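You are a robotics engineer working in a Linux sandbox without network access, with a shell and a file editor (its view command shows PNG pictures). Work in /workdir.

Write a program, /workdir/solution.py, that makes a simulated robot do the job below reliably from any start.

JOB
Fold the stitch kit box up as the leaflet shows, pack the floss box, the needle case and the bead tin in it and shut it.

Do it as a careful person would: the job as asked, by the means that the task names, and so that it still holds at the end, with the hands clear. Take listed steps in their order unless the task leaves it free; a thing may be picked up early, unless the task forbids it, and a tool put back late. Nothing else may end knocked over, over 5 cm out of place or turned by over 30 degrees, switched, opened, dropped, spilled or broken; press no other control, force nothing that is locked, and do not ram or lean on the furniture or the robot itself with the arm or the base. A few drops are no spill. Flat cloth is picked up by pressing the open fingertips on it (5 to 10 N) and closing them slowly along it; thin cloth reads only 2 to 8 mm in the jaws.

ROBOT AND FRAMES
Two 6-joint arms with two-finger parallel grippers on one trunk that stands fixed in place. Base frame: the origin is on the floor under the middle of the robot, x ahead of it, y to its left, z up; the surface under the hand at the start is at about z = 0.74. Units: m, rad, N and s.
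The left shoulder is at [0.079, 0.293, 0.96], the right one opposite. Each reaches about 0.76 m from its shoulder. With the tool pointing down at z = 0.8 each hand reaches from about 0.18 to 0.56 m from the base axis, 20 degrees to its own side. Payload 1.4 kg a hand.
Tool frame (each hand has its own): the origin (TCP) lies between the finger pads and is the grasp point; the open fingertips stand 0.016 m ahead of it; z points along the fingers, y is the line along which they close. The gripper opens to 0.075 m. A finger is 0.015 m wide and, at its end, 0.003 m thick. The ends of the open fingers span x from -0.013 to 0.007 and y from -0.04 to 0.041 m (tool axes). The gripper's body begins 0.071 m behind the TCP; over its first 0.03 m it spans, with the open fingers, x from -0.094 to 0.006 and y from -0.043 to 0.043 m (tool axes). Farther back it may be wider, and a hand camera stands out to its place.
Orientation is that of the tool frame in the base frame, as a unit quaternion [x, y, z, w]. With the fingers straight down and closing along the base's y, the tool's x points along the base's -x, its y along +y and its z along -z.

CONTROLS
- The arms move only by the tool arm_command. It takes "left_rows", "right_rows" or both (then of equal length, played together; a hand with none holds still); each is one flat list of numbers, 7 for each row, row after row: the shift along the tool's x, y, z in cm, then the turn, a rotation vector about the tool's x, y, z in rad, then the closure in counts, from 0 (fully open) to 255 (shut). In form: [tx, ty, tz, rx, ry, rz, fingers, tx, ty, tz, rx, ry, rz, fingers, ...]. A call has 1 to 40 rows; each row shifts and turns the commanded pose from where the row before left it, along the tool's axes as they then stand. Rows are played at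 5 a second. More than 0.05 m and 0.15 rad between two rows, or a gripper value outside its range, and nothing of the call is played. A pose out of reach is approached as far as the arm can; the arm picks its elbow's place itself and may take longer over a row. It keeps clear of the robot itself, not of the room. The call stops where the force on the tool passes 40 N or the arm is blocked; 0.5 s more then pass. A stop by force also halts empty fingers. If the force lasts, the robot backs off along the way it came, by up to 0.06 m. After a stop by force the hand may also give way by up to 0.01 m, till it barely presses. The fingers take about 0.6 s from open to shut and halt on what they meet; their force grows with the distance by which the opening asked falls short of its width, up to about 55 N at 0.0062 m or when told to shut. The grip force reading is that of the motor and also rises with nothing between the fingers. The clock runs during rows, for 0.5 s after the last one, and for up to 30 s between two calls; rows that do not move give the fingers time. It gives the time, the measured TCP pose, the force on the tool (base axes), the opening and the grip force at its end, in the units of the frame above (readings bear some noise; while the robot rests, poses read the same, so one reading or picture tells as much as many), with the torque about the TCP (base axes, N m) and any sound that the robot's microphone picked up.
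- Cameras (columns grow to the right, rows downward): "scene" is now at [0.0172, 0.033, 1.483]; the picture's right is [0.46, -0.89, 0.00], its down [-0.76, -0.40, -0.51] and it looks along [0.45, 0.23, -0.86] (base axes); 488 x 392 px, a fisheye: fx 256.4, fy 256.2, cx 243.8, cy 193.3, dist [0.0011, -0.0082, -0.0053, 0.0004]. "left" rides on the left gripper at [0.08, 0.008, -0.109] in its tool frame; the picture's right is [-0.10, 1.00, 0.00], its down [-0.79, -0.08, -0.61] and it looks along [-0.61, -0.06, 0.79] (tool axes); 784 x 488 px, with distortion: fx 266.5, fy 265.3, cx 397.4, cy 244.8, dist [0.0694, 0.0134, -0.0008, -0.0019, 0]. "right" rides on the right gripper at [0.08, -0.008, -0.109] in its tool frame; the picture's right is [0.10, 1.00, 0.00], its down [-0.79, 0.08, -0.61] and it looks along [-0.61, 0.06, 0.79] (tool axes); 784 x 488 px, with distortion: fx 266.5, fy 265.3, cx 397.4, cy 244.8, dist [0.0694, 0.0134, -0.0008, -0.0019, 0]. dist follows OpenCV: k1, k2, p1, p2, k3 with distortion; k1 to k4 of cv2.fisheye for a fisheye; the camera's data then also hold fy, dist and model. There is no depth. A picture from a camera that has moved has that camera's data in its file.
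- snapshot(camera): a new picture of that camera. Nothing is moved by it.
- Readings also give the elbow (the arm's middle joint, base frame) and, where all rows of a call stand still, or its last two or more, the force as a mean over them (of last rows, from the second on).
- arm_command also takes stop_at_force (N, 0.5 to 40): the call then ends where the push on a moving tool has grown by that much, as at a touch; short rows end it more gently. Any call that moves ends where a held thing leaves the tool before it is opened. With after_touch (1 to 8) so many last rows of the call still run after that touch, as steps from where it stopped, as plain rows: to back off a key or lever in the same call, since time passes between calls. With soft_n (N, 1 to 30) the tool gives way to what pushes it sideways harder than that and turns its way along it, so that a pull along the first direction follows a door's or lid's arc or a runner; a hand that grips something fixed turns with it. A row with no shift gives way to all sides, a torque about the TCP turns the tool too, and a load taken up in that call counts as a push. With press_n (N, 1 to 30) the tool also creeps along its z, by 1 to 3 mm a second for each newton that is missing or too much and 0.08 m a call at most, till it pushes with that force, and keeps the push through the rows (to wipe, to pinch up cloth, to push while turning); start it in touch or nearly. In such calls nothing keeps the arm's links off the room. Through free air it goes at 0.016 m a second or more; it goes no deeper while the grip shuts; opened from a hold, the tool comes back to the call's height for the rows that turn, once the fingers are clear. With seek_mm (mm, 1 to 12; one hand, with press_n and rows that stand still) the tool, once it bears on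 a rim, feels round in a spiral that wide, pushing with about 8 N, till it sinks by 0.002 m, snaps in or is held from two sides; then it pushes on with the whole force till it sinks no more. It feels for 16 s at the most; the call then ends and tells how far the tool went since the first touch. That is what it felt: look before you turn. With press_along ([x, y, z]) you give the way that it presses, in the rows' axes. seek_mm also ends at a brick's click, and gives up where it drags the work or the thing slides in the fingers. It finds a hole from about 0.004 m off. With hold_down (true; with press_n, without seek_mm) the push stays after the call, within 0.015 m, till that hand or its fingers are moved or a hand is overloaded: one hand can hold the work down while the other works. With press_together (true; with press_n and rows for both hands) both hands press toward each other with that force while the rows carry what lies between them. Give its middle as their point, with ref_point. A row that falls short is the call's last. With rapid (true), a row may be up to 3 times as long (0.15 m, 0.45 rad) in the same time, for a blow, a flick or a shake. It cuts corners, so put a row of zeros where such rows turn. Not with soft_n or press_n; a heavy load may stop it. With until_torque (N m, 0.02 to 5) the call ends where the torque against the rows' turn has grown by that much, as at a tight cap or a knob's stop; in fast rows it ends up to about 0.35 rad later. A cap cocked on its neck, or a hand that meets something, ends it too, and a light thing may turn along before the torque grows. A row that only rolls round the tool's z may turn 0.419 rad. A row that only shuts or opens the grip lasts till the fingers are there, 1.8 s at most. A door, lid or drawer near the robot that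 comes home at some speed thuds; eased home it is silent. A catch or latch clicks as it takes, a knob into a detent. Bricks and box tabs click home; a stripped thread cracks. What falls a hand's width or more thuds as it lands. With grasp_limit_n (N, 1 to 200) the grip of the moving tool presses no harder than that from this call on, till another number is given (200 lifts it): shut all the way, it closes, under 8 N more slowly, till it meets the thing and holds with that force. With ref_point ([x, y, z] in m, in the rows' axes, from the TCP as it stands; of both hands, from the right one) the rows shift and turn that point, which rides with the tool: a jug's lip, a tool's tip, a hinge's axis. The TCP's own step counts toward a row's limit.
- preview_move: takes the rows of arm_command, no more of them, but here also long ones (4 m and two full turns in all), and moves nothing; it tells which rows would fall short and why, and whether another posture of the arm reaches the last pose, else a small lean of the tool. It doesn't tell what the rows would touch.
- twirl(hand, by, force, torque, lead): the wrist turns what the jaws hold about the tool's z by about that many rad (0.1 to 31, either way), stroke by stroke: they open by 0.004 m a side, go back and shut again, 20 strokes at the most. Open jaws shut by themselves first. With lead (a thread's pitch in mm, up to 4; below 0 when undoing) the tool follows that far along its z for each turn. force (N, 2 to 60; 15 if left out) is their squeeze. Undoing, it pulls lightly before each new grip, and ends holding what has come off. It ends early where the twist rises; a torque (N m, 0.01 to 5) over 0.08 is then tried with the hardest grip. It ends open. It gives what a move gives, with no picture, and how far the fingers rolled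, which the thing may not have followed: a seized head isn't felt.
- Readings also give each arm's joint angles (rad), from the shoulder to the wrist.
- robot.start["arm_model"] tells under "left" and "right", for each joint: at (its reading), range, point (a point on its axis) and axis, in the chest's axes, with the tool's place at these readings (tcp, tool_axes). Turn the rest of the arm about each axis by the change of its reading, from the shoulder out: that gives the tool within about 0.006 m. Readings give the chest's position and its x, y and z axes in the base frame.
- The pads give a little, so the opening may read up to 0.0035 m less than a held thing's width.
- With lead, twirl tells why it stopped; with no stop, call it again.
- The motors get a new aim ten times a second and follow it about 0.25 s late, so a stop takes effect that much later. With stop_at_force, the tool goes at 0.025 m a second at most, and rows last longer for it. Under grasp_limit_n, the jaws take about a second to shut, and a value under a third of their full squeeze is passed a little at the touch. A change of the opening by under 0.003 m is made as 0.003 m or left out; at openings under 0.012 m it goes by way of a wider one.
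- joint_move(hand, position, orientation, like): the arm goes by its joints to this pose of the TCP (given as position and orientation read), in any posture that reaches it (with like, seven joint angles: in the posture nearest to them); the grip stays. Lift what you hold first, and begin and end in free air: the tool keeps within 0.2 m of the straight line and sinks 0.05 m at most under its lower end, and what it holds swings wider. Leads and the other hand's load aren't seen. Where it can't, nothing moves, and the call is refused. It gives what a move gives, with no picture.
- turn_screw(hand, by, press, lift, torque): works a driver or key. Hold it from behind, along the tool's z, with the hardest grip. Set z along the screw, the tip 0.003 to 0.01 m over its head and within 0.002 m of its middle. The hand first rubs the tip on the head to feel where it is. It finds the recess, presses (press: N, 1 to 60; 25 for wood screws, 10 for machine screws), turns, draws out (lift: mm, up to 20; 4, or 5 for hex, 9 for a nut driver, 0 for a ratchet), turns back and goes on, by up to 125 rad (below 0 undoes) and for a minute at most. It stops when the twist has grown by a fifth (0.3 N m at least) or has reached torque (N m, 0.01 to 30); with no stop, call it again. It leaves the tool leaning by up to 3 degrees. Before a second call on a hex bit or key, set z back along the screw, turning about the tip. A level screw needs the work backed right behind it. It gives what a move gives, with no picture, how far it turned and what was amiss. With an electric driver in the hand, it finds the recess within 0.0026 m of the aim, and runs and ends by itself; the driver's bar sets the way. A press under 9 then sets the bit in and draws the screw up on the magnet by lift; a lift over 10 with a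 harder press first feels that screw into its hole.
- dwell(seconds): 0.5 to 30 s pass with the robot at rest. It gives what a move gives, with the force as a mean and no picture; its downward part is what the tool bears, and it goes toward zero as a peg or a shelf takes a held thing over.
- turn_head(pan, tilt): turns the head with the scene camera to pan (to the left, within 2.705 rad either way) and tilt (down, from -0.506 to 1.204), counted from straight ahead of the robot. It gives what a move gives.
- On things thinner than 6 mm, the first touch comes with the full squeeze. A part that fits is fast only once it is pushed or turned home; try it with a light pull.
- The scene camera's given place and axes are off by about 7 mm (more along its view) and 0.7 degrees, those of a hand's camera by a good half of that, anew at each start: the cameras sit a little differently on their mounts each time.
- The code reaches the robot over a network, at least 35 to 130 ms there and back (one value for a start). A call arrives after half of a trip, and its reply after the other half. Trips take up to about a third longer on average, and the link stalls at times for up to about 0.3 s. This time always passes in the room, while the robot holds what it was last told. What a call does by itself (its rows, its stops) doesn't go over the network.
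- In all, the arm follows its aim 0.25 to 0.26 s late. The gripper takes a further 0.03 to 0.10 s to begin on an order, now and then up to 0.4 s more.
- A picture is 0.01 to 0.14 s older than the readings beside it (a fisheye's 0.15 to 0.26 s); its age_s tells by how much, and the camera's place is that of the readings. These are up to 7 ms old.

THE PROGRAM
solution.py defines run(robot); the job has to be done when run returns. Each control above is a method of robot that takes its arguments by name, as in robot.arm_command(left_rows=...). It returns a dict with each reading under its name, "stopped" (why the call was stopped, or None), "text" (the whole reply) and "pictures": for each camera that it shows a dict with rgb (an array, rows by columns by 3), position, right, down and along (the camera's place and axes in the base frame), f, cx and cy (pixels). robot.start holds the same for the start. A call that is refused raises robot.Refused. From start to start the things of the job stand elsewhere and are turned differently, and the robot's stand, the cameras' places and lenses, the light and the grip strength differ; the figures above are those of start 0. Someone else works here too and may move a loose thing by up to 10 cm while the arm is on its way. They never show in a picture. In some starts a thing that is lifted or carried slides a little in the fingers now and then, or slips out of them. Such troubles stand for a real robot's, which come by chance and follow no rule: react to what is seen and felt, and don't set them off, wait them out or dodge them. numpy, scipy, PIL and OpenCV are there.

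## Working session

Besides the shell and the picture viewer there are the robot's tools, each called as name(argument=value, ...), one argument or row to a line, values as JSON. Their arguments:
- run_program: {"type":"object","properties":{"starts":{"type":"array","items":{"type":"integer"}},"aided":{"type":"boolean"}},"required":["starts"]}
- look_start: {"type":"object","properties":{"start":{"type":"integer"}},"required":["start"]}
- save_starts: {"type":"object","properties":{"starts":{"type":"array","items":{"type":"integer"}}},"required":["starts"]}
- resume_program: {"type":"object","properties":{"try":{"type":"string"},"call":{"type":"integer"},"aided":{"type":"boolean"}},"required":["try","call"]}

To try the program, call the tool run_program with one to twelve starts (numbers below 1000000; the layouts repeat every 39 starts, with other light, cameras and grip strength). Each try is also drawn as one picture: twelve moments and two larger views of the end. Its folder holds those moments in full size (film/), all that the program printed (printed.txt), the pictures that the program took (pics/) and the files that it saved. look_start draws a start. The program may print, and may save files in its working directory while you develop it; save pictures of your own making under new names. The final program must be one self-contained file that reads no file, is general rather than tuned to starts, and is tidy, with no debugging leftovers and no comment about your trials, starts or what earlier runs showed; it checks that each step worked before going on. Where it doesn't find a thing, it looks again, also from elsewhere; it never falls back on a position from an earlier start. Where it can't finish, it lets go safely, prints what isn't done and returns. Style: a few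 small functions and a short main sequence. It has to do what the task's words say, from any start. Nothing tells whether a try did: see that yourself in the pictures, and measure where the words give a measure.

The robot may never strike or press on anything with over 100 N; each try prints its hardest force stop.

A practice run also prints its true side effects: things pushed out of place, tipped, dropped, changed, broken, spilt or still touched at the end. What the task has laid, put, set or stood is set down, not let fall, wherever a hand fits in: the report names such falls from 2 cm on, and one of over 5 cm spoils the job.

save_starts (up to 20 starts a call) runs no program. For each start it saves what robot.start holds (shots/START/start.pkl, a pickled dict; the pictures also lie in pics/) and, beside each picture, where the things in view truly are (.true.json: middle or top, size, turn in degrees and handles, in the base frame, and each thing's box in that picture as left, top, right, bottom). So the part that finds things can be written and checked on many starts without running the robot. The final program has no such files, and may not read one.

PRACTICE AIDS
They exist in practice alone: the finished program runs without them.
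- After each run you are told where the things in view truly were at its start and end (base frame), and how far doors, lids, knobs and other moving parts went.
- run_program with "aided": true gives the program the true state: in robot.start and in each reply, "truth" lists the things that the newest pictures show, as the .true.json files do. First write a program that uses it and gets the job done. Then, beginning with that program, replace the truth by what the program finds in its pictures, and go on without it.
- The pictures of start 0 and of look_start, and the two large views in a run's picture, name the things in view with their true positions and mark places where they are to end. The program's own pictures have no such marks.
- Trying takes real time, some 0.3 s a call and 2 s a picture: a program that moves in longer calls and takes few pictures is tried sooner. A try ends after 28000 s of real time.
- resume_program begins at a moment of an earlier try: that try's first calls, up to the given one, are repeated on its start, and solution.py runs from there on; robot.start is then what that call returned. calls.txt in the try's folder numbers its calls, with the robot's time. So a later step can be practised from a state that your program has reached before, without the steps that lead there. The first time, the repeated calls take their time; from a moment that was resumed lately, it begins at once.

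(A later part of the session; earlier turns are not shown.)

run_program(
  starts=[6,8,9,11,12,14,15,16,17,18,19,20],
  aided=true,
)

```text
start 6: the program ran to its end; ended at 854 s after 391 calls; force stops 0; side effects: none; picture: runs/072_start6/film.png
truly, at the start (base frame, m): stitch kit box middle [0.471, 0.145, 0.741], turned 24.0 degrees; floss box middle [0.636, -0.158, 0.75], turned -164.0 degrees; stitch kit box inside top [0.47, 0.147, 0.743], turned 24.0 degrees; needle case middle [0.434, -0.105, 0.748], turned -163.0 degrees; bead tin middle [0.342, -0.144, 0.749], turned 74.0 degrees; stitch kit box left side middle [0.37, 0.1, 0.741], turned to 0.0 degrees (shut 90.0, open 0.0); stitch kit box left back ear middle [0.331, 0.187, 0.741], turned to 0.0 degrees (shut 90.0, open 0.0); stitch kit box left front ear middle [0.409, 0.011, 0.741], turned to -0.0 degrees (shut 90.0, open 0.0); stitch kit box back wall middle [0.431, 0.233, 0.741], turned to -0.0 degrees (shut 90.0, open 0.0); stitch kit box left lid wing middle [0.302, 0.277, 0.741], turned to 0.0 degrees (shut 90.0, open 0.0); stitch kit box front wall middle [0.51, 0.058, 0.741], turned to -0.0 degrees (shut 90.0, open 0.0); stitch kit box wall top middle [0.521, 0.033, 0.741], turned to -0.0 degrees (shut 90.0, open 0.0); stitch kit box inner wall middle [0.532, 0.008, 0.741], turned to 0.0 degrees (shut 90.0, open 0.0); stitch kit box lid middle [0.395, 0.316, 0.741], turned to 0.0 degrees (shut 90.0, open 0.0); stitch kit box right side middle [0.572, 0.191, 0.741], turned to 0.0 degrees (shut 90.0, open 0.0); stitch kit box right back ear middle [0.533, 0.277, 0.741], turned to 0.0 degrees (shut 90.0, open 0.0)
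truly, at the end (base frame, m): stitch kit box middle [0.406, -0.022, 0.741], turned 7.0 degrees; stitch kit box inside top [0.405, -0.02, 0.743], turned 7.0 degrees; stitch kit box wall top middle [0.415, -0.09, 0.79], turned to 83.7 degrees (shut 90.0, open 0.0); stitch kit box front wall middle [0.415, -0.093, 0.766], turned to 89.4 degrees (shut 90.0, open 0.0); stitch kit box inner wall middle [0.414, -0.086, 0.767], turned to 95.4 degrees (shut 90.0, open 0.0); stitch kit box lid flap middle [0.413, -0.082, 0.77], turned to 87.6 degrees (shut 90.0, open 0.0); stitch kit box back wall middle [0.396, 0.05, 0.766], turned to 87.9 degrees (shut 90.0, open 0.0); stitch kit box left back ear middle [0.338, 0.036, 0.766], turned to 93.8 degrees (shut 90.0, open 0.0); stitch kit box left side middle [0.32, -0.033, 0.766], turned to 89.7 degrees (shut 90.0, open 0.0); stitch kit box left lid wing middle [0.324, -0.029, 0.771], turned to 90.7 degrees (shut 90.0, open 0.0); stitch kit box right back ear middle [0.456, 0.052, 0.766], turned to 93.9 degrees (shut 90.0, open 0.0); stitch kit box lid middle [0.405, -0.015, 0.789], turned to 92.2 degrees (shut 90.0, open 0.0); stitch kit box right lid wing middle [0.485, -0.008, 0.771], turned to 93.5 degrees (shut 90.0, open 0.0); stitch kit box right side middle [0.491, -0.011, 0.766], turned to 89.8 degrees (shut 90.0, open 0.0)
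truly, parts that move: stitch kit box left side turns from 90 (shut) to 0 (open) degrees: 0 at the start, -0.1 to 149.6 on the way, 89.7 at the end; stitch kit box left back ear turns from 90 (shut) to 0 (open) degrees: 0 at the start, -39.8 to 172 on the way, 93.8 at the end; stitch kit box left front ear turns from 90 (shut) to 0 (open) degrees: -0 at the start, -39.9 to 154.8 on the way, 89.6 at the end; stitch kit box back wall turns from 90 (shut) to 0 (open) degrees: -0 at the start, -1.1 to 90.9 on the way, 87.9 at the end; stitch kit box left lid wing turns from 90 (shut) to 0 (open) degrees: 0 at the start, -1.5 to 152.8 on the way, 90.7 at the end; stitch kit box front wall turns from 90 (shut) to 0 (open) degrees: -0 at the start, -0 to 90.5 on the way, 89.4 at the end; stitch kit box wall top turns from 90 (shut) to 0 (open) degrees: -0 at the start, -0 to 97.4 on the way, 83.7 at the end; stitch kit box inner wall turns from 90 (shut) to 0 (open) degrees: 0 at the start, -1.2 to 109.4 on the way, 95.4 at the end

start 8: the program ran to its end; ended at 842 s after 387 calls; force stops 0; side effects: none; picture: runs/072_start8/film.png
truly, at the start (base frame, m): stitch kit box middle [0.447, -0.024, 0.741], turned 36.0 degrees; floss box middle [0.49, -0.265, 0.75], turned -114.0 degrees; stitch kit box inside top [0.446, -0.023, 0.743], turned 36.0 degrees; needle case middle [0.28, -0.359, 0.748], turned -106.0 degrees; bead tin middle [0.319, -0.206, 0.749], turned 9.0 degrees; stitch kit box left back ear middle [0.301, -0.013, 0.741], turned to 0.0 degrees (shut 90.0, open 0.0); stitch kit box left lid wing middle [0.254, 0.069, 0.741], turned to 0.0 degrees (shut 90.0, open 0.0); stitch kit box back wall middle [0.39, 0.053, 0.741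], turned to -0.0 degrees (shut 90.0, open 0.0); stitch kit box left side middle [0.357, -0.09, 0.741], turned to -0.0 degrees (shut 90.0, open 0.0); stitch kit box lid middle [0.336, 0.126, 0.741], turned to -0.0 degrees (shut 90.0, open 0.0); stitch kit box left front ear middle [0.415, -0.168, 0.741], turned to -0.0 degrees (shut 90.0, open 0.0); stitch kit box lid flap middle [0.285, 0.195, 0.741], turned to 0.0 degrees (shut 90.0, open 0.0); stitch kit box right lid wing middle [0.415, 0.187, 0.741], turned to 0.0 degrees (shut 90.0, open 0.0); stitch kit box right back ear middle [0.479, 0.118, 0.741], turned to 0.0 degrees (shut 90.0, open 0.0); stitch kit box front wall middle [0.503, -0.101, 0.741], turned to -0.0 degrees (shut 90.0, open 0.0); stitch kit box inner wall middle [0.536, -0.145, 0.741], turned to 0.0 degrees (shut 90.0, open 0.0)
truly, at the end (base frame, m): stitch kit box middle [0.399, -0.016, 0.741], turned 9.0 degrees; stitch kit box inside top [0.399, -0.014, 0.743], turned 9.0 degrees; stitch kit box wall top middle [0.41, -0.084, 0.79], turned to 85.6 degrees (shut 90.0, open 0.0); stitch kit box front wall middle [0.41, -0.087, 0.766], turned to 89.4 degrees (shut 90.0, open 0.0); stitch kit box inner wall middle [0.409, -0.08, 0.766], turned to 93.5 degrees (shut 90.0, open 0.0); stitch kit box lid flap middle [0.408, -0.075, 0.77], turned to 87.2 degrees (shut 90.0, open 0.0); stitch kit box back wall middle [0.388, 0.056, 0.766], turned to 87.4 degrees (shut 90.0, open 0.0); stitch kit box left back ear middle [0.33, 0.042, 0.765], turned to 90.2 degrees (shut 90.0, open 0.0); stitch kit box left side middle [0.314, -0.029, 0.766], turned to 90.0 degrees (shut 90.0, open 0.0); stitch kit box left lid wing middle [0.318, -0.025, 0.772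], turned to 91.4 degrees (shut 90.0, open 0.0); stitch kit box right back ear middle [0.447, 0.061, 0.765], turned to 89.9 degrees (shut 90.0, open 0.0); stitch kit box lid middle [0.398, -0.009, 0.79], turned to 92.4 degrees (shut 90.0, open 0.0); stitch kit box right lid wing middle [0.478, 0.001, 0.772], turned to 93.4 degrees (shut 90.0, open 0.0); stitch kit box right side middle [0.485, -0.003, 0.766], turned to 90.0 degrees (shut 90.0, open 0.0)
truly, parts that move: stitch kit box left back ear turns from 90 (shut) to 0 (open) degrees: 0 at the start, -32.4 to 172 on the way, 90.2 at the end; stitch kit box left lid wing turns from 90 (shut) to 0 (open) degrees: 0 at the start, -1.6 to 154 on the way, 91.4 at the end; stitch kit box back wall turns from 90 (shut) to 0 (open) degrees: -0 at the start, -1 to 90.8 on the way, 87.4 at the end; stitch kit box left side turns from 90 (shut) to 0 (open) degrees: -0 at the start, -0 to 147.8 on the way, 90 at the end; stitch kit box lid turns from 90 (shut) to 0 (open) degrees: -0 at the start, -0.5 to 94.7 on the way, 92.4 at the end; stitch kit box left front ear turns from 90 (shut) to 0 (open) degrees: -0 at the start, -32.4 to 154.3 on the way, 89.6 at the end; stitch kit box lid flap turns from 90 (shut) to 0 (open) degrees: 0 at the start, -16.2 to 128.6 on the way, 87.2 at the end; stitch kit box right lid wing turns from 90 (shut) to 0 (open) degrees: 0 at the start, 0 to 156.9 on the way, 93.4 at the end

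start 9: the program ran to its end; ended at 822 s after 372 calls; force stops 0; side effects: none; picture: runs/072_start9/film.png
truly, at the start (base frame, m): stitch kit box middle [0.367, 0.091, 0.741], turned 5.0 degrees; floss box middle [0.341, -0.247, 0.75], turned 162.0 degrees; stitch kit box inside top [0.367, 0.093, 0.743], turned 5.0 degrees; needle case middle [0.264, -0.377, 0.748], turned 103.0 degrees; bead tin middle [0.438, -0.185, 0.749], turned 46.0 degrees; stitch kit box left side middle [0.257, 0.081, 0.741], turned to 0.0 degrees (shut 90.0, open 0.0); stitch kit box front wall middle [0.376, -0.004, 0.741], turned to -0.0 degrees (shut 90.0, open 0.0); stitch kit box back wall middle [0.359, 0.186, 0.741], turned to -0.0 degrees (shut 90.0, open 0.0); stitch kit box left front ear middle [0.266, -0.016, 0.741], turned to -0.0 degrees (shut 90.0, open 0.0); stitch kit box left back ear middle [0.249, 0.176, 0.741], turned to 0.0 degrees (shut 90.0, open 0.0); stitch kit box wall top middle [0.378, -0.032, 0.741], turned to -0.0 degrees (shut 90.0, open 0.0); stitch kit box inner wall middle [0.381, -0.058, 0.741], turned to 0.0 degrees (shut 90.0, open 0.0); stitch kit box right side middle [0.477, 0.101, 0.741], turned to 0.0 degrees (shut 90.0, open 0.0); stitch kit box right front ear middle [0.486, 0.004, 0.741], turned to -0.0 degrees (shut 90.0, open 0.0); stitch kit box right back ear middle [0.469, 0.196, 0.741], turned to 0.0 degrees (shut 90.0, open 0.0); stitch kit box lid middle [0.351, 0.277, 0.741], turned to 0.0 degrees (shut 90.0, open 0.0)
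truly, at the end (base frame, m): stitch kit box middle [0.396, -0.02, 0.741], turned 9.0 degrees; stitch kit box inside top [0.396, -0.018, 0.743], turned 9.0 degrees; stitch kit box wall top middle [0.407, -0.087, 0.79], turned to 85.0 degrees (shut 90.0, open 0.0); stitch kit box front wall middle [0.408, -0.091, 0.766], turned to 89.4 degrees (shut 90.0, open 0.0); stitch kit box inner wall middle [0.407, -0.084, 0.766], turned to 94.1 degrees (shut 90.0, open 0.0); stitch kit box lid flap middle [0.406, -0.079, 0.77], turned to 87.3 degrees (shut 90.0, open 0.0); stitch kit box back wall middle [0.385, 0.052, 0.766], turned to 87.7 degrees (shut 90.0, open 0.0); stitch kit box left back ear middle [0.327, 0.037, 0.766], turned to 92.2 degrees (shut 90.0, open 0.0); stitch kit box left side middle [0.311, -0.034, 0.766], turned to 89.7 degrees (shut 90.0, open 0.0); stitch kit box left lid wing middle [0.315, -0.029, 0.771], turned to 90.2 degrees (shut 90.0, open 0.0); stitch kit box right back ear middle [0.444, 0.056, 0.765], turned to 92.6 degrees (shut 90.0, open 0.0); stitch kit box lid middle [0.395, -0.013, 0.789], turned to 92.4 degrees (shut 90.0, open 0.0); stitch kit box right lid wing middle [0.476, -0.003, 0.771], turned to 92.4 degrees (shut 90.0, open 0.0); stitch kit box right side middle [0.482, -0.006, 0.766], turned to 90.1 degrees (shut 90.0, open 0.0); leaflet middle [0.726, 0.087, 0.873], turned -102.0 degrees
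truly, parts that move: stitch kit box left side turns from 90 (shut) to 0 (open) degrees: 0 at the start, 0 to 146.9 on the way, 89.7 at the end; stitch kit box front wall turns from 90 (shut) to 0 (open) degrees: -0 at the start, -0 to 90.6 on the way, 89.4 at the end; stitch kit box back wall turns from 90 (shut) to 0 (open) degrees: -0 at the start, -1 to 90.9 on the way, 87.7 at the end; stitch kit box left front ear turns from 90 (shut) to 0 (open) degrees: -0 at the start, -28.3 to 159.6 on the way, 89.6 at the end; stitch kit box left back ear turns from 90 (shut) to 0 (open) degrees: 0 at the start, -28.3 to 172 on the way, 92.2 at the end; stitch kit box wall top turns from 90 (shut) to 0 (open) degrees: -0 at the start, -0 to 97.7 on the way, 85 at the end; stitch kit box inner wall turns from 90 (shut) to 0 (open) degrees: 0 at the start, 0 to 109.3 on the way, 94.1 at the end; stitch kit box right side turns from 90 (shut) to 0 (open) degrees: 0 at the start, 0 to 159.5 on the way, 90.1 at the end

start 11: the program ran to its end; ended at 825 s after 365 calls; force stops 0; side effects: none; picture: runs/072_start11/film.png
truly, at the start (base frame, m): stitch kit box middle [0.509, 0.022, 0.741], turned 27.0 degrees; floss box middle [0.452, -0.234, 0.75], turned 28.0 degrees; stitch kit box inside top [0.508, 0.024, 0.743], turned 27.0 degrees; needle case middle [0.637, -0.171, 0.748], turned -168.0 degrees; bead tin middle [0.351, -0.145, 0.749], turned 104.0 degrees; stitch kit box left back ear middle [0.367, 0.057, 0.741], turned to 0.0 degrees (shut 90.0, open 0.0); stitch kit box left lid wing middle [0.334, 0.145, 0.741], turned to 0.0 degrees (shut 90.0, open 0.0); stitch kit box left side middle [0.411, -0.028, 0.741], turned to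 0.0 degrees (shut 90.0, open 0.0); stitch kit box back wall middle [0.466, 0.108, 0.741], turned to -0.0 degrees (shut 90.0, open 0.0); stitch kit box lid middle [0.424, 0.188, 0.741], turned to 0.0 degrees (shut 90.0, open 0.0); stitch kit box lid flap middle [0.385, 0.265, 0.741], turned to 0.0 degrees (shut 90.0, open 0.0); stitch kit box left front ear middle [0.455, -0.115, 0.741], turned to -0.0 degrees (shut 90.0, open 0.0); stitch kit box right lid wing middle [0.512, 0.236, 0.741], turned to 0.0 degrees (shut 90.0, open 0.0); stitch kit box right back ear middle [0.564, 0.157, 0.741], turned to 0.0 degrees (shut 90.0, open 0.0); stitch kit box front wall middle [0.553, -0.063, 0.741], turned to -0.0 degrees (shut 90.0, open 0.0); stitch kit box right side middle [0.608, 0.073, 0.741], turned to 0.0 degrees (shut 90.0, open 0.0)
truly, at the end (base frame, m): stitch kit box middle [0.399, -0.019, 0.741], turned 8.0 degrees; stitch kit box inside top [0.398, -0.018, 0.743], turned 8.0 degrees; stitch kit box wall top middle [0.408, -0.087, 0.79], turned to 85.1 degrees (shut 90.0, open 0.0); stitch kit box front wall middle [0.408, -0.091, 0.766], turned to 89.4 degrees (shut 90.0, open 0.0); stitch kit box inner wall middle [0.407, -0.084, 0.766], turned to 94.0 degrees (shut 90.0, open 0.0); stitch kit box lid flap middle [0.406, -0.079, 0.77], turned to 86.9 degrees (shut 90.0, open 0.0); stitch kit box back wall middle [0.389, 0.053, 0.766], turned to 87.4 degrees (shut 90.0, open 0.0); stitch kit box left back ear middle [0.331, 0.04, 0.766], turned to 90.0 degrees (shut 90.0, open 0.0); stitch kit box left side middle [0.313, -0.031, 0.766], turned to 89.9 degrees (shut 90.0, open 0.0); stitch kit box left lid wing middle [0.317, -0.026, 0.771], turned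 to 90.9 degrees (shut 90.0, open 0.0); stitch kit box right back ear middle [0.448, 0.056, 0.765], turned to 89.9 degrees (shut 90.0, open 0.0); stitch kit box lid middle [0.398, -0.012, 0.789], turned to 92.7 degrees (shut 90.0, open 0.0); stitch kit box right lid wing middle [0.478, -0.005, 0.771], turned to 93.3 degrees (shut 90.0, open 0.0); stitch kit box right side middle [0.484, -0.008, 0.766], turned to 90.2 degrees (shut 90.0, open 0.0)
truly, parts that move: stitch kit box left back ear turns from 90 (shut) to 0 (open) degrees: 0 at the start, -27.9 to 172 on the way, 90 at the end; stitch kit box left lid wing turns from 90 (shut) to 0 (open) degrees: 0 at the start, -1.4 to 153.6 on the way, 90.9 at the end; stitch kit box left side turns from 90 (shut) to 0 (open) degrees: 0 at the start, 0 to 146.3 on the way, 89.9 at the end; stitch kit box back wall turns from 90 (shut) to 0 (open) degrees: -0 at the start, -1.1 to 90.8 on the way, 87.4 at the end; stitch kit box lid turns from 90 (shut) to 0 (open) degrees: 0 at the start, -0.3 to 94.2 on the way, 92.7 at the end; stitch kit box lid flap turns from 90 (shut) to 0 (open) degrees: 0 at the start, -18.4 to 128.8 on the way, 86.9 at the end; stitch kit box left front ear turns from 90 (shut) to 0 (open) degrees: -0 at the start, -27.9 to 156.5 on the way, 89.6 at the end; stitch kit box right lid wing turns from 90 (shut) to 0 (open) degrees: 0 at the start, 0 to 157.4 on the way, 93.3 at the end

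start 12: the program ran to its end; ended at 833 s after 380 calls; force stops 0; side effects: none; picture: runs/072_start12/film.png
truly, at the start (base frame, m): stitch kit box middle [0.363, 0.211, 0.741], turned 22.0 degrees; floss box middle [0.503, -0.019, 0.75], turned 100.0 degrees; stitch kit box inside top [0.362, 0.213, 0.743], turned 22.0 degrees; needle case middle [0.366, -0.115, 0.748], turned 39.0 degrees; bead tin middle [0.637, -0.164, 0.749], turned 24.0 degrees; stitch kit box back wall middle [0.326, 0.3, 0.741], turned to -0.0 degrees (shut 90.0, open 0.0); stitch kit box left side middle [0.261, 0.169, 0.741], turned to 0.0 degrees (shut 90.0, open 0.0); stitch kit box left back ear middle [0.225, 0.257, 0.741], turned to 0.0 degrees (shut 90.0, open 0.0); stitch kit box front wall middle [0.4, 0.123, 0.741], turned to -0.0 degrees (shut 90.0, open 0.0); stitch kit box right side middle [0.465, 0.254, 0.741], turned to -0.0 degrees (shut 90.0, open 0.0); stitch kit box left front ear middle [0.298, 0.079, 0.741], turned to -0.0 degrees (shut 90.0, open 0.0); stitch kit box wall top middle [0.41, 0.097, 0.741], turned to -0.0 degrees (shut 90.0, open 0.0); stitch kit box right back ear middle [0.429, 0.341, 0.741], turned to 0.0 degrees (shut 90.0, open 0.0); stitch kit box lid middle [0.292, 0.383, 0.741], turned to -0.0 degrees (shut 90.0, open 0.0); stitch kit box inner wall middle [0.421, 0.073, 0.741], turned to -0.0 degrees (shut 90.0, open 0.0); stitch kit box right front ear middle [0.502, 0.163, 0.741], turned to -0.0 degrees (shut 90.0, open 0.0)
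truly, at the end (base frame, m): stitch kit box middle [0.398, -0.015, 0.741], turned 9.0 degrees; stitch kit box inside top [0.398, -0.014, 0.743], turned 9.0 degrees; stitch kit box wall top middle [0.408, -0.083, 0.79], turned to 82.9 degrees (shut 90.0, open 0.0); stitch kit box front wall middle [0.409, -0.086, 0.766], turned to 89.4 degrees (shut 90.0, open 0.0); stitch kit box inner wall middle [0.408, -0.079, 0.767], turned to 96.1 degrees (shut 90.0, open 0.0); stitch kit box lid flap middle [0.407, -0.075, 0.77], turned to 87.7 degrees (shut 90.0, open 0.0); stitch kit box back wall middle [0.387, 0.056, 0.766], turned to 88.0 degrees (shut 90.0, open 0.0); stitch kit box left back ear middle [0.329, 0.041, 0.766], turned to 94.4 degrees (shut 90.0, open 0.0); stitch kit box right back ear middle [0.447, 0.06, 0.766], turned to 93.3 degrees (shut 90.0, open 0.0); stitch kit box left side middle [0.312, -0.028, 0.766], turned to 89.8 degrees (shut 90.0, open 0.0); stitch kit box left lid wing middle [0.317, -0.024, 0.771], turned to 91.2 degrees (shut 90.0, open 0.0); stitch kit box lid middle [0.397, -0.009, 0.789], turned to 92.0 degrees (shut 90.0, open 0.0); stitch kit box right lid wing middle [0.477, 0.001, 0.771], turned to 93.9 degrees (shut 90.0, open 0.0); stitch kit box right side middle [0.484, -0.002, 0.766], turned to 89.8 degrees (shut 90.0, open 0.0); leaflet middle [0.759, 0.192, 0.873], turned -100.0 degrees
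truly, parts that move: stitch kit box back wall turns from 90 (shut) to 0 (open) degrees: -0 at the start, -1 to 90.8 on the way, 88 at the end; stitch kit box left side turns from 90 (shut) to 0 (open) degrees: 0 at the start, 0 to 158.7 on the way, 89.8 at the end; stitch kit box left back ear turns from 90 (shut) to 0 (open) degrees: 0 at the start, -71.6 to 172 on the way, 94.4 at the end; stitch kit box front wall turns from 90 (shut) to 0 (open) degrees: -0 at the start, -0 to 90.6 on the way, 89.4 at the end; stitch kit box right side turns from 90 (shut) to 0 (open) degrees: -0 at the start, -0 to 147.2 on the way, 89.8 at the end; stitch kit box left front ear turns from 90 (shut) to 0 (open) degrees: -0 at the start, -71.6 to 152.8 on the way, 89.6 at the end; stitch kit box wall top turns from 90 (shut) to 0 (open) degrees: -0 at the start, -0 to 97.6 on the way, 82.9 at the end; stitch kit box right back ear turns from 90 (shut) to 0 (open) degrees: 0 at the start, -29.7 to 161.7 on the way, 93.3 at the end

start 14: the program ran to its end; ended at 818 s after 385 calls; force stops 0; side effects: none; picture: runs/072_start14/film.png
truly, at the start (base frame, m): stitch kit box middle [0.393, 0.156, 0.741], turned 26.0 degrees; floss box middle [0.517, -0.236, 0.75], turned 166.0 degrees; stitch kit box inside top [0.393, 0.158, 0.743], turned 26.0 degrees; needle case middle [0.353, -0.098, 0.748], turned -24.0 degrees; bead tin middle [0.496, -0.156, 0.749], turned 91.0 degrees; stitch kit box left side middle [0.294, 0.108, 0.741], turned to 0.0 degrees (shut 90.0, open 0.0); stitch kit box left front ear middle [0.336, 0.02, 0.741], turned to -0.0 degrees (shut 90.0, open 0.0); stitch kit box left back ear middle [0.252, 0.194, 0.741],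 turned to 0.0 degrees (shut 90.0, open 0.0); stitch kit box front wall middle [0.435, 0.07, 0.741], turned to -0.0 degrees (shut 90.0, open 0.0); stitch kit box back wall middle [0.352, 0.243, 0.741], turned to -0.0 degrees (shut 90.0, open 0.0); stitch kit box wall top middle [0.447, 0.045, 0.741], turned to -0.0 degrees (shut 90.0, open 0.0); stitch kit box inner wall middle [0.459, 0.021, 0.741], turned to -0.0 degrees (shut 90.0, open 0.0); stitch kit box left lid wing middle [0.221, 0.283, 0.741], turned to 0.0 degrees (shut 90.0, open 0.0); stitch kit box right side middle [0.493, 0.205, 0.741], turned to -0.0 degrees (shut 90.0, open 0.0); stitch kit box lid middle [0.312, 0.324, 0.741], turned to -0.0 degrees (shut 90.0, open 0.0); stitch kit box right front ear middle [0.535, 0.117, 0.741], turned to -0.0 degrees (shut 90.0, open 0.0)
truly, at the end (base frame, m): stitch kit box middle [0.399, -0.012, 0.741], turned 10.0 degrees; stitch kit box inside top [0.399, -0.01, 0.743], turned 10.0 degrees; stitch kit box wall top middle [0.411, -0.079, 0.79], turned to 84.0 degrees (shut 90.0, open 0.0); stitch kit box front wall middle [0.412, -0.082, 0.766], turned to 89.4 degrees (shut 90.0, open 0.0); stitch kit box inner wall middle [0.411, -0.075, 0.767], turned to 95.1 degrees (shut 90.0, open 0.0); stitch kit box lid flap middle [0.41, -0.071, 0.768], turned to 86.4 degrees (shut 90.0, open 0.0); stitch kit box back wall middle [0.387, 0.06, 0.766], turned to 87.5 degrees (shut 90.0, open 0.0); stitch kit box left back ear middle [0.329, 0.045, 0.765], turned to 90.4 degrees (shut 90.0, open 0.0); stitch kit box right back ear middle [0.446, 0.066, 0.766], turned to 90.1 degrees (shut 90.0, open 0.0); stitch kit box left side middle [0.314, -0.027, 0.766],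 turned to 90.5 degrees (shut 90.0, open 0.0); stitch kit box left lid wing middle [0.318, -0.022, 0.77], turned to 91.3 degrees (shut 90.0, open 0.0); stitch kit box lid middle [0.398, -0.005, 0.789], turned to 93.3 degrees (shut 90.0, open 0.0); stitch kit box right lid wing middle [0.479, 0.007, 0.77], turned to 91.9 degrees (shut 90.0, open 0.0); stitch kit box right side middle [0.485, 0.004, 0.766], turned to 89.9 degrees (shut 90.0, open 0.0)
truly, parts that move: stitch kit box left side turns from 90 (shut) to 0 (open) degrees: 0 at the start, 0 to 158.4 on the way, 90.5 at the end; stitch kit box left front ear turns from 90 (shut) to 0 (open) degrees: -0 at the start, -70.4 to 148.2 on the way, 89.6 at the end; stitch kit box left back ear turns from 90 (shut) to 0 (open) degrees: 0 at the start, -70.4 to 172 on the way, 90.4 at the end; stitch kit box front wall turns from 90 (shut) to 0 (open) degrees: -0 at the start, -0 to 90.5 on the way, 89.4 at the end; stitch kit box back wall turns from 90 (shut) to 0 (open) degrees: -0 at the start, -0.9 to 90.8 on the way, 87.5 at the end; stitch kit box wall top turns from 90 (shut) to 0 (open) degrees: -0 at the start, -0 to 97.6 on the way, 84 at the end; stitch kit box inner wall turns from 90 (shut) to 0 (open) degrees: -0 at the start, -0 to 109.5 on the way, 95.1 at the end; stitch kit box left lid wing turns from 90 (shut) to 0 (open) degrees: 0 at the start, 0 to 153.4 on the way, 91.3 at the end

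start 15: the program ran to its end; ended at 858 s after 384 calls; force stops 0; side effects: none; picture: runs/072_start15/film.png
truly, at the start (base frame, m): stitch kit box middle [0.428, 0.012, 0.741], turned -12.0 degrees; floss box middle [0.314, -0.22, 0.75], turned -83.0 degrees; stitch kit box inside top [0.429, 0.013, 0.743], turned -12.0 degrees; needle case middle [0.446, -0.365, 0.748], turned 91.0 degrees; bead tin middle [0.522, -0.304, 0.749], turned 23.0 degrees; stitch kit box left side middle [0.32, 0.035, 0.741], turned to 0.0 degrees (shut 90.0, open 0.0); stitch kit box left back ear middle [0.341, 0.128, 0.741], turned to 0.0 degrees (shut 90.0, open 0.0); stitch kit box left front ear middle [0.3, -0.06, 0.741], turned to -0.0 degrees (shut 90.0, open 0.0); stitch kit box back wall middle [0.449, 0.105, 0.741], turned to -0.0 degrees (shut 90.0, open 0.0); stitch kit box left lid wing middle [0.371, 0.218, 0.741], turned to 0.0 degrees (shut 90.0, open 0.0); stitch kit box front wall middle [0.408, -0.082, 0.741], turned to -0.0 degrees (shut 90.0, open 0.0); stitch kit box wall top middle [0.402, -0.109, 0.741], turned to -0.0 degrees (shut 90.0, open 0.0); stitch kit box inner wall middle [0.396, -0.135, 0.741], turned to 0.0 degrees (shut 90.0, open 0.0); stitch kit box lid middle [0.468, 0.194, 0.741], turned to 0.0 degrees (shut 90.0, open 0.0); stitch kit box right side middle [0.536, -0.012, 0.741], turned to 0.0 degrees (shut 90.0, open 0.0); stitch kit box right back ear middle [0.556, 0.081, 0.741], turned to 0.0 degrees (shut 90.0, open 0.0)
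truly, at the end (base frame, m): stitch kit box middle [0.396, -0.019, 0.741], turned 9.0 degrees; stitch kit box inside top [0.396, -0.017, 0.743], turned 9.0 degrees; stitch kit box wall top middle [0.407, -0.087, 0.79], turned to 84.0 degrees (shut 90.0, open 0.0); stitch kit box front wall middle [0.408, -0.09, 0.766], turned to 89.4 degrees (shut 90.0, open 0.0); stitch kit box inner wall middle [0.407, -0.083, 0.767], turned to 95.1 degrees (shut 90.0, open 0.0); stitch kit box lid flap middle [0.406, -0.079, 0.77], turned to 87.8 degrees (shut 90.0, open 0.0); stitch kit box back wall middle [0.385, 0.053, 0.766], turned to 88.0 degrees (shut 90.0, open 0.0); stitch kit box left back ear middle [0.327, 0.037, 0.766], turned to 94.5 degrees (shut 90.0, open 0.0); stitch kit box left side middle [0.311, -0.033, 0.766], turned to 89.7 degrees (shut 90.0, open 0.0); stitch kit box left lid wing middle [0.315, -0.029, 0.771], turned to 90.3 degrees (shut 90.0, open 0.0); stitch kit box right back ear middle [0.445, 0.056, 0.766], turned to 94.1 degrees (shut 90.0, open 0.0); stitch kit box lid middle [0.395, -0.012, 0.79], turned to 92.0 degrees (shut 90.0, open 0.0); stitch kit box right lid wing middle [0.476, -0.002, 0.771], turned to 93.7 degrees (shut 90.0, open 0.0); stitch kit box right side middle [0.482, -0.005, 0.766], turned to 89.8 degrees (shut 90.0, open 0.0)
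truly, parts that move: stitch kit box left side turns from 90 (shut) to 0 (open) degrees: 0 at the start, 0 to 153.5 on the way, 89.7 at the end; stitch kit box left back ear turns from 90 (shut) to 0 (open) degrees: 0 at the start, -53.5 to 172 on the way, 94.5 at the end; stitch kit box left front ear turns from 90 (shut) to 0 (open) degrees: -0 at the start, -53.6 to 151 on the way, 89.6 at the end; stitch kit box back wall turns from 90 (shut) to 0 (open) degrees: -0 at the start, -1.6 to 90.9 on the way, 88 at the end; stitch kit box left lid wing turns from 90 (shut) to 0 (open) degrees: 0 at the start, -0.9 to 151.8 on the way, 90.3 at the end; stitch kit box front wall turns from 90 (shut) to 0 (open) degrees: -0 at the start, -0 to 90.5 on the way, 89.4 at the end; stitch kit box wall top turns from 90 (shut) to 0 (open) degrees: -0 at the start, -0 to 97.5 on the way, 84 at the end; stitch kit box inner wall turns from 90 (shut) to 0 (open) degrees: 0 at the start, -1.4 to 109.7 on the way, 95.1 at the end

start 16: the program ran to its end; ended at 862 s after 400 calls; force stops 0; side effects: none; picture: runs/072_start16/film.png
truly, at the start (base frame, m): stitch kit box middle [0.462, 0.213, 0.741], turned -24.0 degrees; floss box middle [0.57, -0.056, 0.75], turned -163.0 degrees; stitch kit box inside top [0.462, 0.215, 0.743], turned -24.0 degrees; needle case middle [0.449, -0.035, 0.748], turned 128.0 degrees; bead tin middle [0.32, -0.009, 0.749], turned -123.0 degrees; stitch kit box left side middle [0.361, 0.258, 0.741], turned to 0.0 degrees (shut 90.0, open 0.0); stitch kit box left front ear middle [0.321, 0.169, 0.741], turned to -0.0 degrees (shut 90.0, open 0.0); stitch kit box left back ear middle [0.4, 0.345, 0.741],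 turned to 0.0 degrees (shut 90.0, open 0.0); stitch kit box front wall middle [0.423, 0.126, 0.741], turned to -0.0 degrees (shut 90.0, open 0.0); stitch kit box back wall middle [0.501, 0.301, 0.741], turned to -0.0 degrees (shut 90.0, open 0.0); stitch kit box wall top middle [0.412, 0.101, 0.741], turned to -0.0 degrees (shut 90.0, open 0.0); stitch kit box inner wall middle [0.401, 0.076, 0.741], turned to 0.0 degrees (shut 90.0, open 0.0); stitch kit box left lid wing middle [0.447, 0.427, 0.741], turned to 0.0 degrees (shut 90.0, open 0.0); stitch kit box lid middle [0.538, 0.384, 0.741], turned to 0.0 degrees (shut 90.0, open 0.0); stitch kit box right side middle [0.563, 0.168, 0.741], turned to 0.0 degrees (shut 90.0, open 0.0); stitch kit box right front ear middle [0.523, 0.079, 0.741], turned to -0.0 degrees (shut 90.0, open 0.0)
truly, at the end (base frame, m): stitch kit box middle [0.402, -0.015, 0.741], turned 10.0 degrees; stitch kit box inside top [0.402, -0.014, 0.743], turned 10.0 degrees; stitch kit box wall top middle [0.414, -0.083, 0.79], turned to 84.0 degrees (shut 90.0, open 0.0); stitch kit box front wall middle [0.414, -0.086, 0.766], turned to 89.4 degrees (shut 90.0, open 0.0); stitch kit box inner wall middle [0.413, -0.079, 0.767], turned to 95.1 degrees (shut 90.0, open 0.0); stitch kit box lid flap middle [0.412, -0.075, 0.77], turned to 87.6 degrees (shut 90.0, open 0.0); stitch kit box back wall middle [0.39, 0.056, 0.766], turned to 87.9 degrees (shut 90.0, open 0.0); stitch kit box left back ear middle [0.333, 0.04, 0.765], turned to 95.0 degrees (shut 90.0, open 0.0); stitch kit box left side middle [0.317, -0.03, 0.766], turned to 90.8 degrees (shut 90.0, open 0.0); stitch kit box left lid wing middle [0.321, -0.025, 0.771], turned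 to 90.7 degrees (shut 90.0, open 0.0); stitch kit box right back ear middle [0.45, 0.06, 0.766], turned to 94.3 degrees (shut 90.0, open 0.0); stitch kit box lid middle [0.401, -0.009, 0.789], turned to 92.1 degrees (shut 90.0, open 0.0); stitch kit box right lid wing middle [0.481, 0.002, 0.771], turned to 94.1 degrees (shut 90.0, open 0.0); stitch kit box right side middle [0.488, -0.001, 0.766], turned to 89.9 degrees (shut 90.0, open 0.0); leaflet middle [0.769, 0.217, 0.873], turned -101.0 degrees
truly, parts that move: stitch kit box left side turns from 90 (shut) to 0 (open) degrees: 0 at the start, 0 to 146.6 on the way, 90.8 at the end; stitch kit box left front ear turns from 90 (shut) to 0 (open) degrees: -0 at the start, -27.9 to 150.1 on the way, 89.6 at the end; stitch kit box left back ear turns from 90 (shut) to 0 (open) degrees: 0 at the start, -27.9 to 172 on the way, 95 at the end; stitch kit box front wall turns from 90 (shut) to 0 (open) degrees: -0 at the start, -0 to 90.5 on the way, 89.4 at the end; stitch kit box back wall turns from 90 (shut) to 0 (open) degrees: -0 at the start, -1 to 90.8 on the way, 87.9 at the end; stitch kit box wall top turns from 90 (shut) to 0 (open) degrees: -0 at the start, -0 to 97.4 on the way, 84 at the end; stitch kit box inner wall turns from 90 (shut) to 0 (open) degrees: 0 at the start, 0 to 109.4 on the way, 95.1 at the end; stitch kit box left lid wing turns from 90 (shut) to 0 (open) degrees: 0 at the start, -1 to 153.7 on the way, 90.7 at the end

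start 17: the program ran to its end; ended at 811 s after 380 calls; force stops 0; side effects: none; picture: runs/072_start17/film.png
truly, at the start (base frame, m): stitch kit box middle [0.44, 0.143, 0.741], turned 8.0 degrees; floss box middle [0.488, -0.224, 0.75], turned 50.0 degrees; stitch kit box inside top [0.44, 0.145, 0.743], turned 8.0 degrees; needle case middle [0.46, -0.094, 0.748], turned -128.0 degrees; bead tin middle [0.613, -0.078, 0.749], turned -134.0 degrees; stitch kit box left back ear middle [0.318, 0.223, 0.741], turned to 0.0 degrees (shut 90.0, open 0.0); stitch kit box left side middle [0.33, 0.128, 0.741], turned to 0.0 degrees (shut 90.0, open 0.0); stitch kit box back wall middle [0.427, 0.238, 0.741], turned to -0.0 degrees (shut 90.0, open 0.0); stitch kit box left lid wing middle [0.316, 0.317, 0.741], turned to 0.0 degrees (shut 90.0, open 0.0); stitch kit box lid middle [0.415, 0.327, 0.741], turned to -0.0 degrees (shut 90.0, open 0.0); stitch kit box left front ear middle [0.343, 0.032, 0.741], turned to -0.0 degrees (shut 90.0, open 0.0); stitch kit box front wall middle [0.453, 0.048, 0.741], turned to -0.0 degrees (shut 90.0, open 0.0); stitch kit box right back ear middle [0.537, 0.252, 0.741], turned to 0.0 degrees (shut 90.0, open 0.0); stitch kit box wall top middle [0.456, 0.021, 0.741], turned to -0.0 degrees (shut 90.0, open 0.0); stitch kit box right side middle [0.55, 0.157, 0.741], turned to 0.0 degrees (shut 90.0, open 0.0); stitch kit box inner wall middle [0.46, -0.006, 0.741], turned to 0.0 degrees (shut 90.0, open 0.0)
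truly, at the end (base frame, m): stitch kit box middle [0.4, -0.018, 0.741], turned 8.0 degrees; stitch kit box inside top [0.4, -0.017, 0.743], turned 8.0 degrees; stitch kit box wall top middle [0.409, -0.086, 0.79], turned to 83.5 degrees (shut 90.0, open 0.0); stitch kit box front wall middle [0.409, -0.09, 0.766], turned to 89.4 degrees (shut 90.0, open 0.0); stitch kit box inner wall middle [0.408, -0.083, 0.767], turned to 95.6 degrees (shut 90.0, open 0.0); stitch kit box lid flap middle [0.408, -0.078, 0.769], turned to 87.4 degrees (shut 90.0, open 0.0); stitch kit box back wall middle [0.39, 0.053, 0.766], turned to 87.9 degrees (shut 90.0, open 0.0); stitch kit box left back ear middle [0.332, 0.039, 0.765], turned to 94.4 degrees (shut 90.0, open 0.0); stitch kit box left side middle [0.314, -0.03, 0.766], turned to 90.2 degrees (shut 90.0, open 0.0); stitch kit box left lid wing middle [0.318, -0.025, 0.771], turned to 91.5 degrees (shut 90.0, open 0.0); stitch kit box right back ear middle [0.45, 0.055, 0.766], turned to 94.1 degrees (shut 90.0, open 0.0); stitch kit box lid middle [0.399, -0.012, 0.789], turned to 92.3 degrees (shut 90.0, open 0.0); stitch kit box right lid wing middle [0.479, -0.004, 0.771], turned to 93.6 degrees (shut 90.0, open 0.0); stitch kit box right side middle [0.486, -0.007, 0.766], turned to 89.9 degrees (shut 90.0, open 0.0)
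truly, parts that move: stitch kit box left back ear turns from 90 (shut) to 0 (open) degrees: 0 at the start, -31.8 to 172 on the way, 94.4 at the end; stitch kit box left side turns from 90 (shut) to 0 (open) degrees: 0 at the start, 0 to 147.7 on the way, 90.2 at the end; stitch kit box back wall turns from 90 (shut) to 0 (open) degrees: -0 at the start, -1 to 90.8 on the way, 87.9 at the end; stitch kit box left lid wing turns from 90 (shut) to 0 (open) degrees: 0 at the start, -1.4 to 153.9 on the way, 91.5 at the end; stitch kit box lid turns from 90 (shut) to 0 (open) degrees: -0 at the start, -0.3 to 93.4 on the way, 92.3 at the end; stitch kit box left front ear turns from 90 (shut) to 0 (open) degrees: -0 at the start, -31.8 to 156.4 on the way, 89.6 at the end; stitch kit box front wall turns from 90 (shut) to 0 (open) degrees: -0 at the start, -0.1 to 90.5 on the way, 89.4 at the end; stitch kit box right back ear turns from 90 (shut) to 0 (open) degrees: 0 at the start, -69.7 to 163.9 on the way, 94.1 at the end

start 18: the program ran to its end; ended at 802 s after 368 calls; force stops 0; side effects: none; picture: runs/072_start18/film.png
truly, at the start (base frame, m): stitch kit box middle [0.448, 0.201, 0.741], turned 16.0 degrees; floss box middle [0.516, -0.163, 0.75], turned 72.0 degrees; stitch kit box inside top [0.447, 0.202, 0.743], turned 16.0 degrees; needle case middle [0.463, -0.03, 0.748], turned -15.0 degrees; bead tin middle [0.354, -0.032, 0.749], turned -77.0 degrees; stitch kit box left side middle [0.341, 0.17, 0.741], turned to 0.0 degrees (shut 90.0, open 0.0); stitch kit box left back ear middle [0.315, 0.262, 0.741], turned to 0.0 degrees (shut 90.0, open 0.0); stitch kit box back wall middle [0.421, 0.293, 0.741], turned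 to -0.0 degrees (shut 90.0, open 0.0); stitch kit box left front ear middle [0.369, 0.077, 0.741], turned to -0.0 degrees (shut 90.0, open 0.0); stitch kit box front wall middle [0.474, 0.109, 0.741], turned to -0.0 degrees (shut 90.0, open 0.0); stitch kit box left lid wing middle [0.299, 0.355, 0.741], turned to 0.0 degrees (shut 90.0, open 0.0); stitch kit box wall top middle [0.482, 0.083, 0.741], turned to -0.0 degrees (shut 90.0, open 0.0); stitch kit box lid middle [0.396, 0.38, 0.741], turned to 0.0 degrees (shut 90.0, open 0.0); stitch kit box right side middle [0.554, 0.232, 0.741], turned to 0.0 degrees (shut 90.0, open 0.0); stitch kit box inner wall middle [0.489, 0.057, 0.741], turned to 0.0 degrees (shut 90.0, open 0.0); stitch kit box right back ear middle [0.527, 0.323, 0.741], turned to 0.0 degrees (shut 90.0, open 0.0)
truly, at the end (base frame, m): stitch kit box middle [0.398, -0.011, 0.741], turned 11.0 degrees; stitch kit box inside top [0.398, -0.009, 0.743], turned 11.0 degrees; stitch kit box wall top middle [0.412, -0.078, 0.79], turned to 83.6 degrees (shut 90.0, open 0.0); stitch kit box front wall middle [0.412, -0.081, 0.766], turned to 89.4 degrees (shut 90.0, open 0.0); stitch kit box inner wall middle [0.411, -0.074, 0.767], turned to 95.5 degrees (shut 90.0, open 0.0); stitch kit box lid flap middle [0.41, -0.07, 0.768], turned to 87.0 degrees (shut 90.0, open 0.0); stitch kit box back wall middle [0.384, 0.06, 0.766], turned to 87.9 degrees (shut 90.0, open 0.0); stitch kit box left back ear middle [0.327, 0.042, 0.765], turned to 94.1 degrees (shut 90.0, open 0.0); stitch kit box right back ear middle [0.444, 0.066, 0.766], turned to 93.9 degrees (shut 90.0, open 0.0); stitch kit box left side middle [0.314, -0.028, 0.766], turned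 to 90.2 degrees (shut 90.0, open 0.0); stitch kit box left lid wing middle [0.317, -0.023, 0.771], turned to 90.7 degrees (shut 90.0, open 0.0); stitch kit box lid middle [0.397, -0.004, 0.789], turned to 92.7 degrees (shut 90.0, open 0.0); stitch kit box right lid wing middle [0.477, 0.009, 0.771], turned to 93.6 degrees (shut 90.0, open 0.0); stitch kit box right side middle [0.483, 0.006, 0.766], turned to 89.8 degrees (shut 90.0, open 0.0)
truly, parts that move: stitch kit box left side turns from 90 (shut) to 0 (open) degrees: 0 at the start, 0 to 152.2 on the way, 90.2 at the end; stitch kit box left back ear turns from 90 (shut) to 0 (open) degrees: 0 at the start, -49.4 to 172 on the way, 94.1 at the end; stitch kit box back wall turns from 90 (shut) to 0 (open) degrees: -0 at the start, -0.9 to 90.8 on the way, 87.9 at the end; stitch kit box left front ear turns from 90 (shut) to 0 (open) degrees: -0 at the start, -49.5 to 147.4 on the way, 89.6 at the end; stitch kit box front wall turns from 90 (shut) to 0 (open) degrees: -0 at the start, -0 to 90.5 on the way, 89.4 at the end; stitch kit box left lid wing turns from 90 (shut) to 0 (open) degrees: 0 at the start, -1.8 to 152.5 on the way, 90.7 at the end; stitch kit box wall top turns from 90 (shut) to 0 (open) degrees: -0 at the start, -0 to 97.4 on the way, 83.6 at the end; stitch kit box lid turns from 90 (shut) to 0 (open) degrees: 0 at the start, -0.4 to 92.7 on the way, 92.7 at the end

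start 19: the program ran to its end; ended at 763 s after 361 calls; force stops 0; side effects: none; picture: runs/072_start19/film.png
truly, at the start (base frame, m): stitch kit box middle [0.433, 0.048, 0.741], turned -1.0 degrees; floss box middle [0.342, -0.232, 0.75], turned 161.0 degrees; stitch kit box inside top [0.433, 0.05, 0.743], turned -1.0 degrees; needle case middle [0.529, -0.203, 0.748], turned -123.0 degrees; bead tin middle [0.316, -0.334, 0.749], turned -19.0 degrees; stitch kit box left side middle [0.322, 0.049, 0.741], turned to 0.0 degrees (shut 90.0, open 0.0); stitch kit box left front ear middle [0.321, -0.049, 0.741], turned to -0.0 degrees (shut 90.0, open 0.0); stitch kit box left back ear middle [0.323, 0.144, 0.741], turned to 0.0 degrees (shut 90.0, open 0.0); stitch kit box front wall middle [0.432, -0.048, 0.741], turned to -0.0 degrees (shut 90.0, open 0.0); stitch kit box wall top middle [0.432, -0.075, 0.741], turned to -0.0 degrees (shut 90.0, open 0.0); stitch kit box back wall middle [0.434, 0.144, 0.741], turned to -0.0 degrees (shut 90.0, open 0.0); stitch kit box inner wall middle [0.432, -0.102, 0.741], turned to 0.0 degrees (shut 90.0, open 0.0); stitch kit box left lid wing middle [0.334, 0.238, 0.741], turned to 0.0 degrees (shut 90.0, open 0.0); stitch kit box lid middle [0.435, 0.234, 0.741], turned to 0.0 degrees (shut 90.0, open 0.0); stitch kit box right side middle [0.544, 0.047, 0.741], turned to 0.0 degrees (shut 90.0, open 0.0); stitch kit box right front ear middle [0.543, -0.051, 0.741], turned to -0.0 degrees (shut 90.0, open 0.0)
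truly, at the end (base frame, m): stitch kit box middle [0.4, -0.012, 0.741], turned 9.0 degrees; stitch kit box inside top [0.4, -0.01, 0.743], turned 9.0 degrees; stitch kit box wall top middle [0.411, -0.08, 0.79], turned to 84.3 degrees (shut 90.0, open 0.0); stitch kit box front wall middle [0.411, -0.083, 0.766], turned to 89.4 degrees (shut 90.0, open 0.0); stitch kit box inner wall middle [0.41, -0.076, 0.767], turned to 94.8 degrees (shut 90.0, open 0.0); stitch kit box lid flap middle [0.41, -0.072, 0.77], turned to 87.5 degrees (shut 90.0, open 0.0); stitch kit box back wall middle [0.39, 0.06, 0.766], turned to 87.6 degrees (shut 90.0, open 0.0); stitch kit box left back ear middle [0.331, 0.046, 0.766], turned to 91.8 degrees (shut 90.0, open 0.0); stitch kit box right back ear middle [0.449, 0.064, 0.766], turned to 90.6 degrees (shut 90.0, open 0.0); stitch kit box left side middle [0.315, -0.025, 0.766], turned to 89.7 degrees (shut 90.0, open 0.0); stitch kit box left lid wing middle [0.319, -0.021, 0.772], turned to 91.4 degrees (shut 90.0, open 0.0); stitch kit box lid middle [0.399, -0.005, 0.79], turned to 92.1 degrees (shut 90.0, open 0.0); stitch kit box right lid wing middle [0.48, 0.004, 0.772], turned to 93.3 degrees (shut 90.0, open 0.0); stitch kit box right side middle [0.486, 0.001, 0.766], turned to 89.8 degrees (shut 90.0, open 0.0)
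truly, parts that move: stitch kit box left side turns from 90 (shut) to 0 (open) degrees: 0 at the start, 0 to 158.8 on the way, 89.7 at the end; stitch kit box left front ear turns from 90 (shut) to 0 (open) degrees: -0 at the start, -71.8 to 152 on the way, 89.6 at the end; stitch kit box left back ear turns from 90 (shut) to 0 (open) degrees: 0 at the start, -71.8 to 172 on the way, 91.8 at the end; stitch kit box front wall turns from 90 (shut) to 0 (open) degrees: -0 at the start, -0.1 to 90.5 on the way, 89.4 at the end; stitch kit box wall top turns from 90 (shut) to 0 (open) degrees: -0 at the start, -0 to 97.5 on the way, 84.3 at the end; stitch kit box back wall turns from 90 (shut) to 0 (open) degrees: -0 at the start, -1 to 90.8 on the way, 87.6 at the end; stitch kit box inner wall turns from 90 (shut) to 0 (open) degrees: 0 at the start, -1.3 to 109.4 on the way, 94.8 at the end; stitch kit box left lid wing turns from 90 (shut) to 0 (open) degrees: 0 at the start, -1.7 to 154.1 on the way, 91.4 at the end

start 20: the program ran to its end; ended at 772 s after 357 calls; force stops 0; side effects: none; picture: runs/072_start20/film.png
truly, at the start (base frame, m): stitch kit box middle [0.45, 0.145, 0.741], turned -14.0 degrees; floss box middle [0.421, -0.183, 0.75], turned 32.0 degrees; stitch kit box inside top [0.451, 0.147, 0.743], turned -14.0 degrees; needle case middle [0.438, -0.327, 0.748], turned 66.0 degrees; bead tin middle [0.568, -0.167, 0.749], turned 1.0 degrees; stitch kit box left front ear middle [0.32, 0.076, 0.741], turned to -0.0 degrees (shut 90.0, open 0.0); stitch kit box left side middle [0.343, 0.171, 0.741], turned to 0.0 degrees (shut 90.0, open 0.0); stitch kit box front wall middle [0.428, 0.052, 0.741], turned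 to -0.0 degrees (shut 90.0, open 0.0); stitch kit box wall top middle [0.421, 0.025, 0.741], turned to -0.0 degrees (shut 90.0, open 0.0); stitch kit box inner wall middle [0.415, -0.001, 0.741], turned to 0.0 degrees (shut 90.0, open 0.0); stitch kit box left back ear middle [0.365, 0.264, 0.741], turned to 0.0 degrees (shut 90.0, open 0.0); stitch kit box back wall middle [0.473, 0.238, 0.741], turned to -0.0 degrees (shut 90.0, open 0.0); stitch kit box right front ear middle [0.535, 0.024, 0.741], turned to -0.0 degrees (shut 90.0, open 0.0); stitch kit box right side middle [0.558, 0.119, 0.741], turned to 0.0 degrees (shut 90.0, open 0.0); stitch kit box left lid wing middle [0.398, 0.353, 0.741], turned to 0.0 degrees (shut 90.0, open 0.0); stitch kit box right back ear middle [0.58, 0.211, 0.741], turned to 0.0 degrees (shut 90.0, open 0.0)
truly, at the end (base frame, m): stitch kit box middle [0.401, -0.022, 0.741], turned 10.0 degrees; stitch kit box inside top [0.401, -0.02, 0.743], turned 10.0 degrees; stitch kit box wall top middle [0.413, -0.09, 0.79], turned to 84.8 degrees (shut 90.0, open 0.0); stitch kit box front wall middle [0.413, -0.093, 0.766], turned to 89.4 degrees (shut 90.0, open 0.0); stitch kit box inner wall middle [0.412, -0.086, 0.766], turned to 94.3 degrees (shut 90.0, open 0.0); stitch kit box lid flap middle [0.411, -0.081, 0.77], turned to 87.2 degrees (shut 90.0, open 0.0); stitch kit box back wall middle [0.389, 0.05, 0.766], turned to 87.4 degrees (shut 90.0, open 0.0); stitch kit box left back ear middle [0.331, 0.035, 0.765], turned to 90.0 degrees (shut 90.0, open 0.0); stitch kit box left side middle [0.316, -0.037, 0.766], turned to 90.3 degrees (shut 90.0, open 0.0); stitch kit box left lid wing middle [0.32, -0.032, 0.772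], turned to 91.7 degrees (shut 90.0, open 0.0); stitch kit box right back ear middle [0.448, 0.055, 0.766], turned to 89.9 degrees (shut 90.0, open 0.0); stitch kit box lid middle [0.4, -0.015, 0.79], turned to 92.3 degrees (shut 90.0, open 0.0); stitch kit box right lid wing middle [0.48, -0.004, 0.772], turned to 93.5 degrees (shut 90.0, open 0.0); stitch kit box right side middle [0.486, -0.007, 0.766], turned to 89.8 degrees (shut 90.0, open 0.0)
truly, parts that move: stitch kit box left front ear turns from 90 (shut) to 0 (open) degrees: -0 at the start, -35.1 to 159.3 on the way, 89.6 at the end; stitch kit box left side turns from 90 (shut) to 0 (open) degrees: 0 at the start, 0 to 148.5 on the way, 90.3 at the end; stitch kit box front wall turns from 90 (shut) to 0 (open) degrees: -0 at the start, -0.1 to 90.6 on the way, 89.4 at the end; stitch kit box wall top turns from 90 (shut) to 0 (open) degrees: -0 at the start, -0 to 97.5 on the way, 84.8 at the end; stitch kit box inner wall turns from 90 (shut) to 0 (open) degrees: 0 at the start, 0 to 108.7 on the way, 94.3 at the end; stitch kit box left back ear turns from 90 (shut) to 0 (open) degrees: 0 at the start, -35.1 to 172 on the way, 90 at the end; stitch kit box back wall turns from 90 (shut) to 0 (open) degrees: -0 at the start, -1 to 90.8 on the way, 87.4 at the end; stitch kit box right front ear turns from 90 (shut) to 0 (open) degrees: -0 at the start, -43.3 to 144.2 on the way, 89.6 at the end
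```

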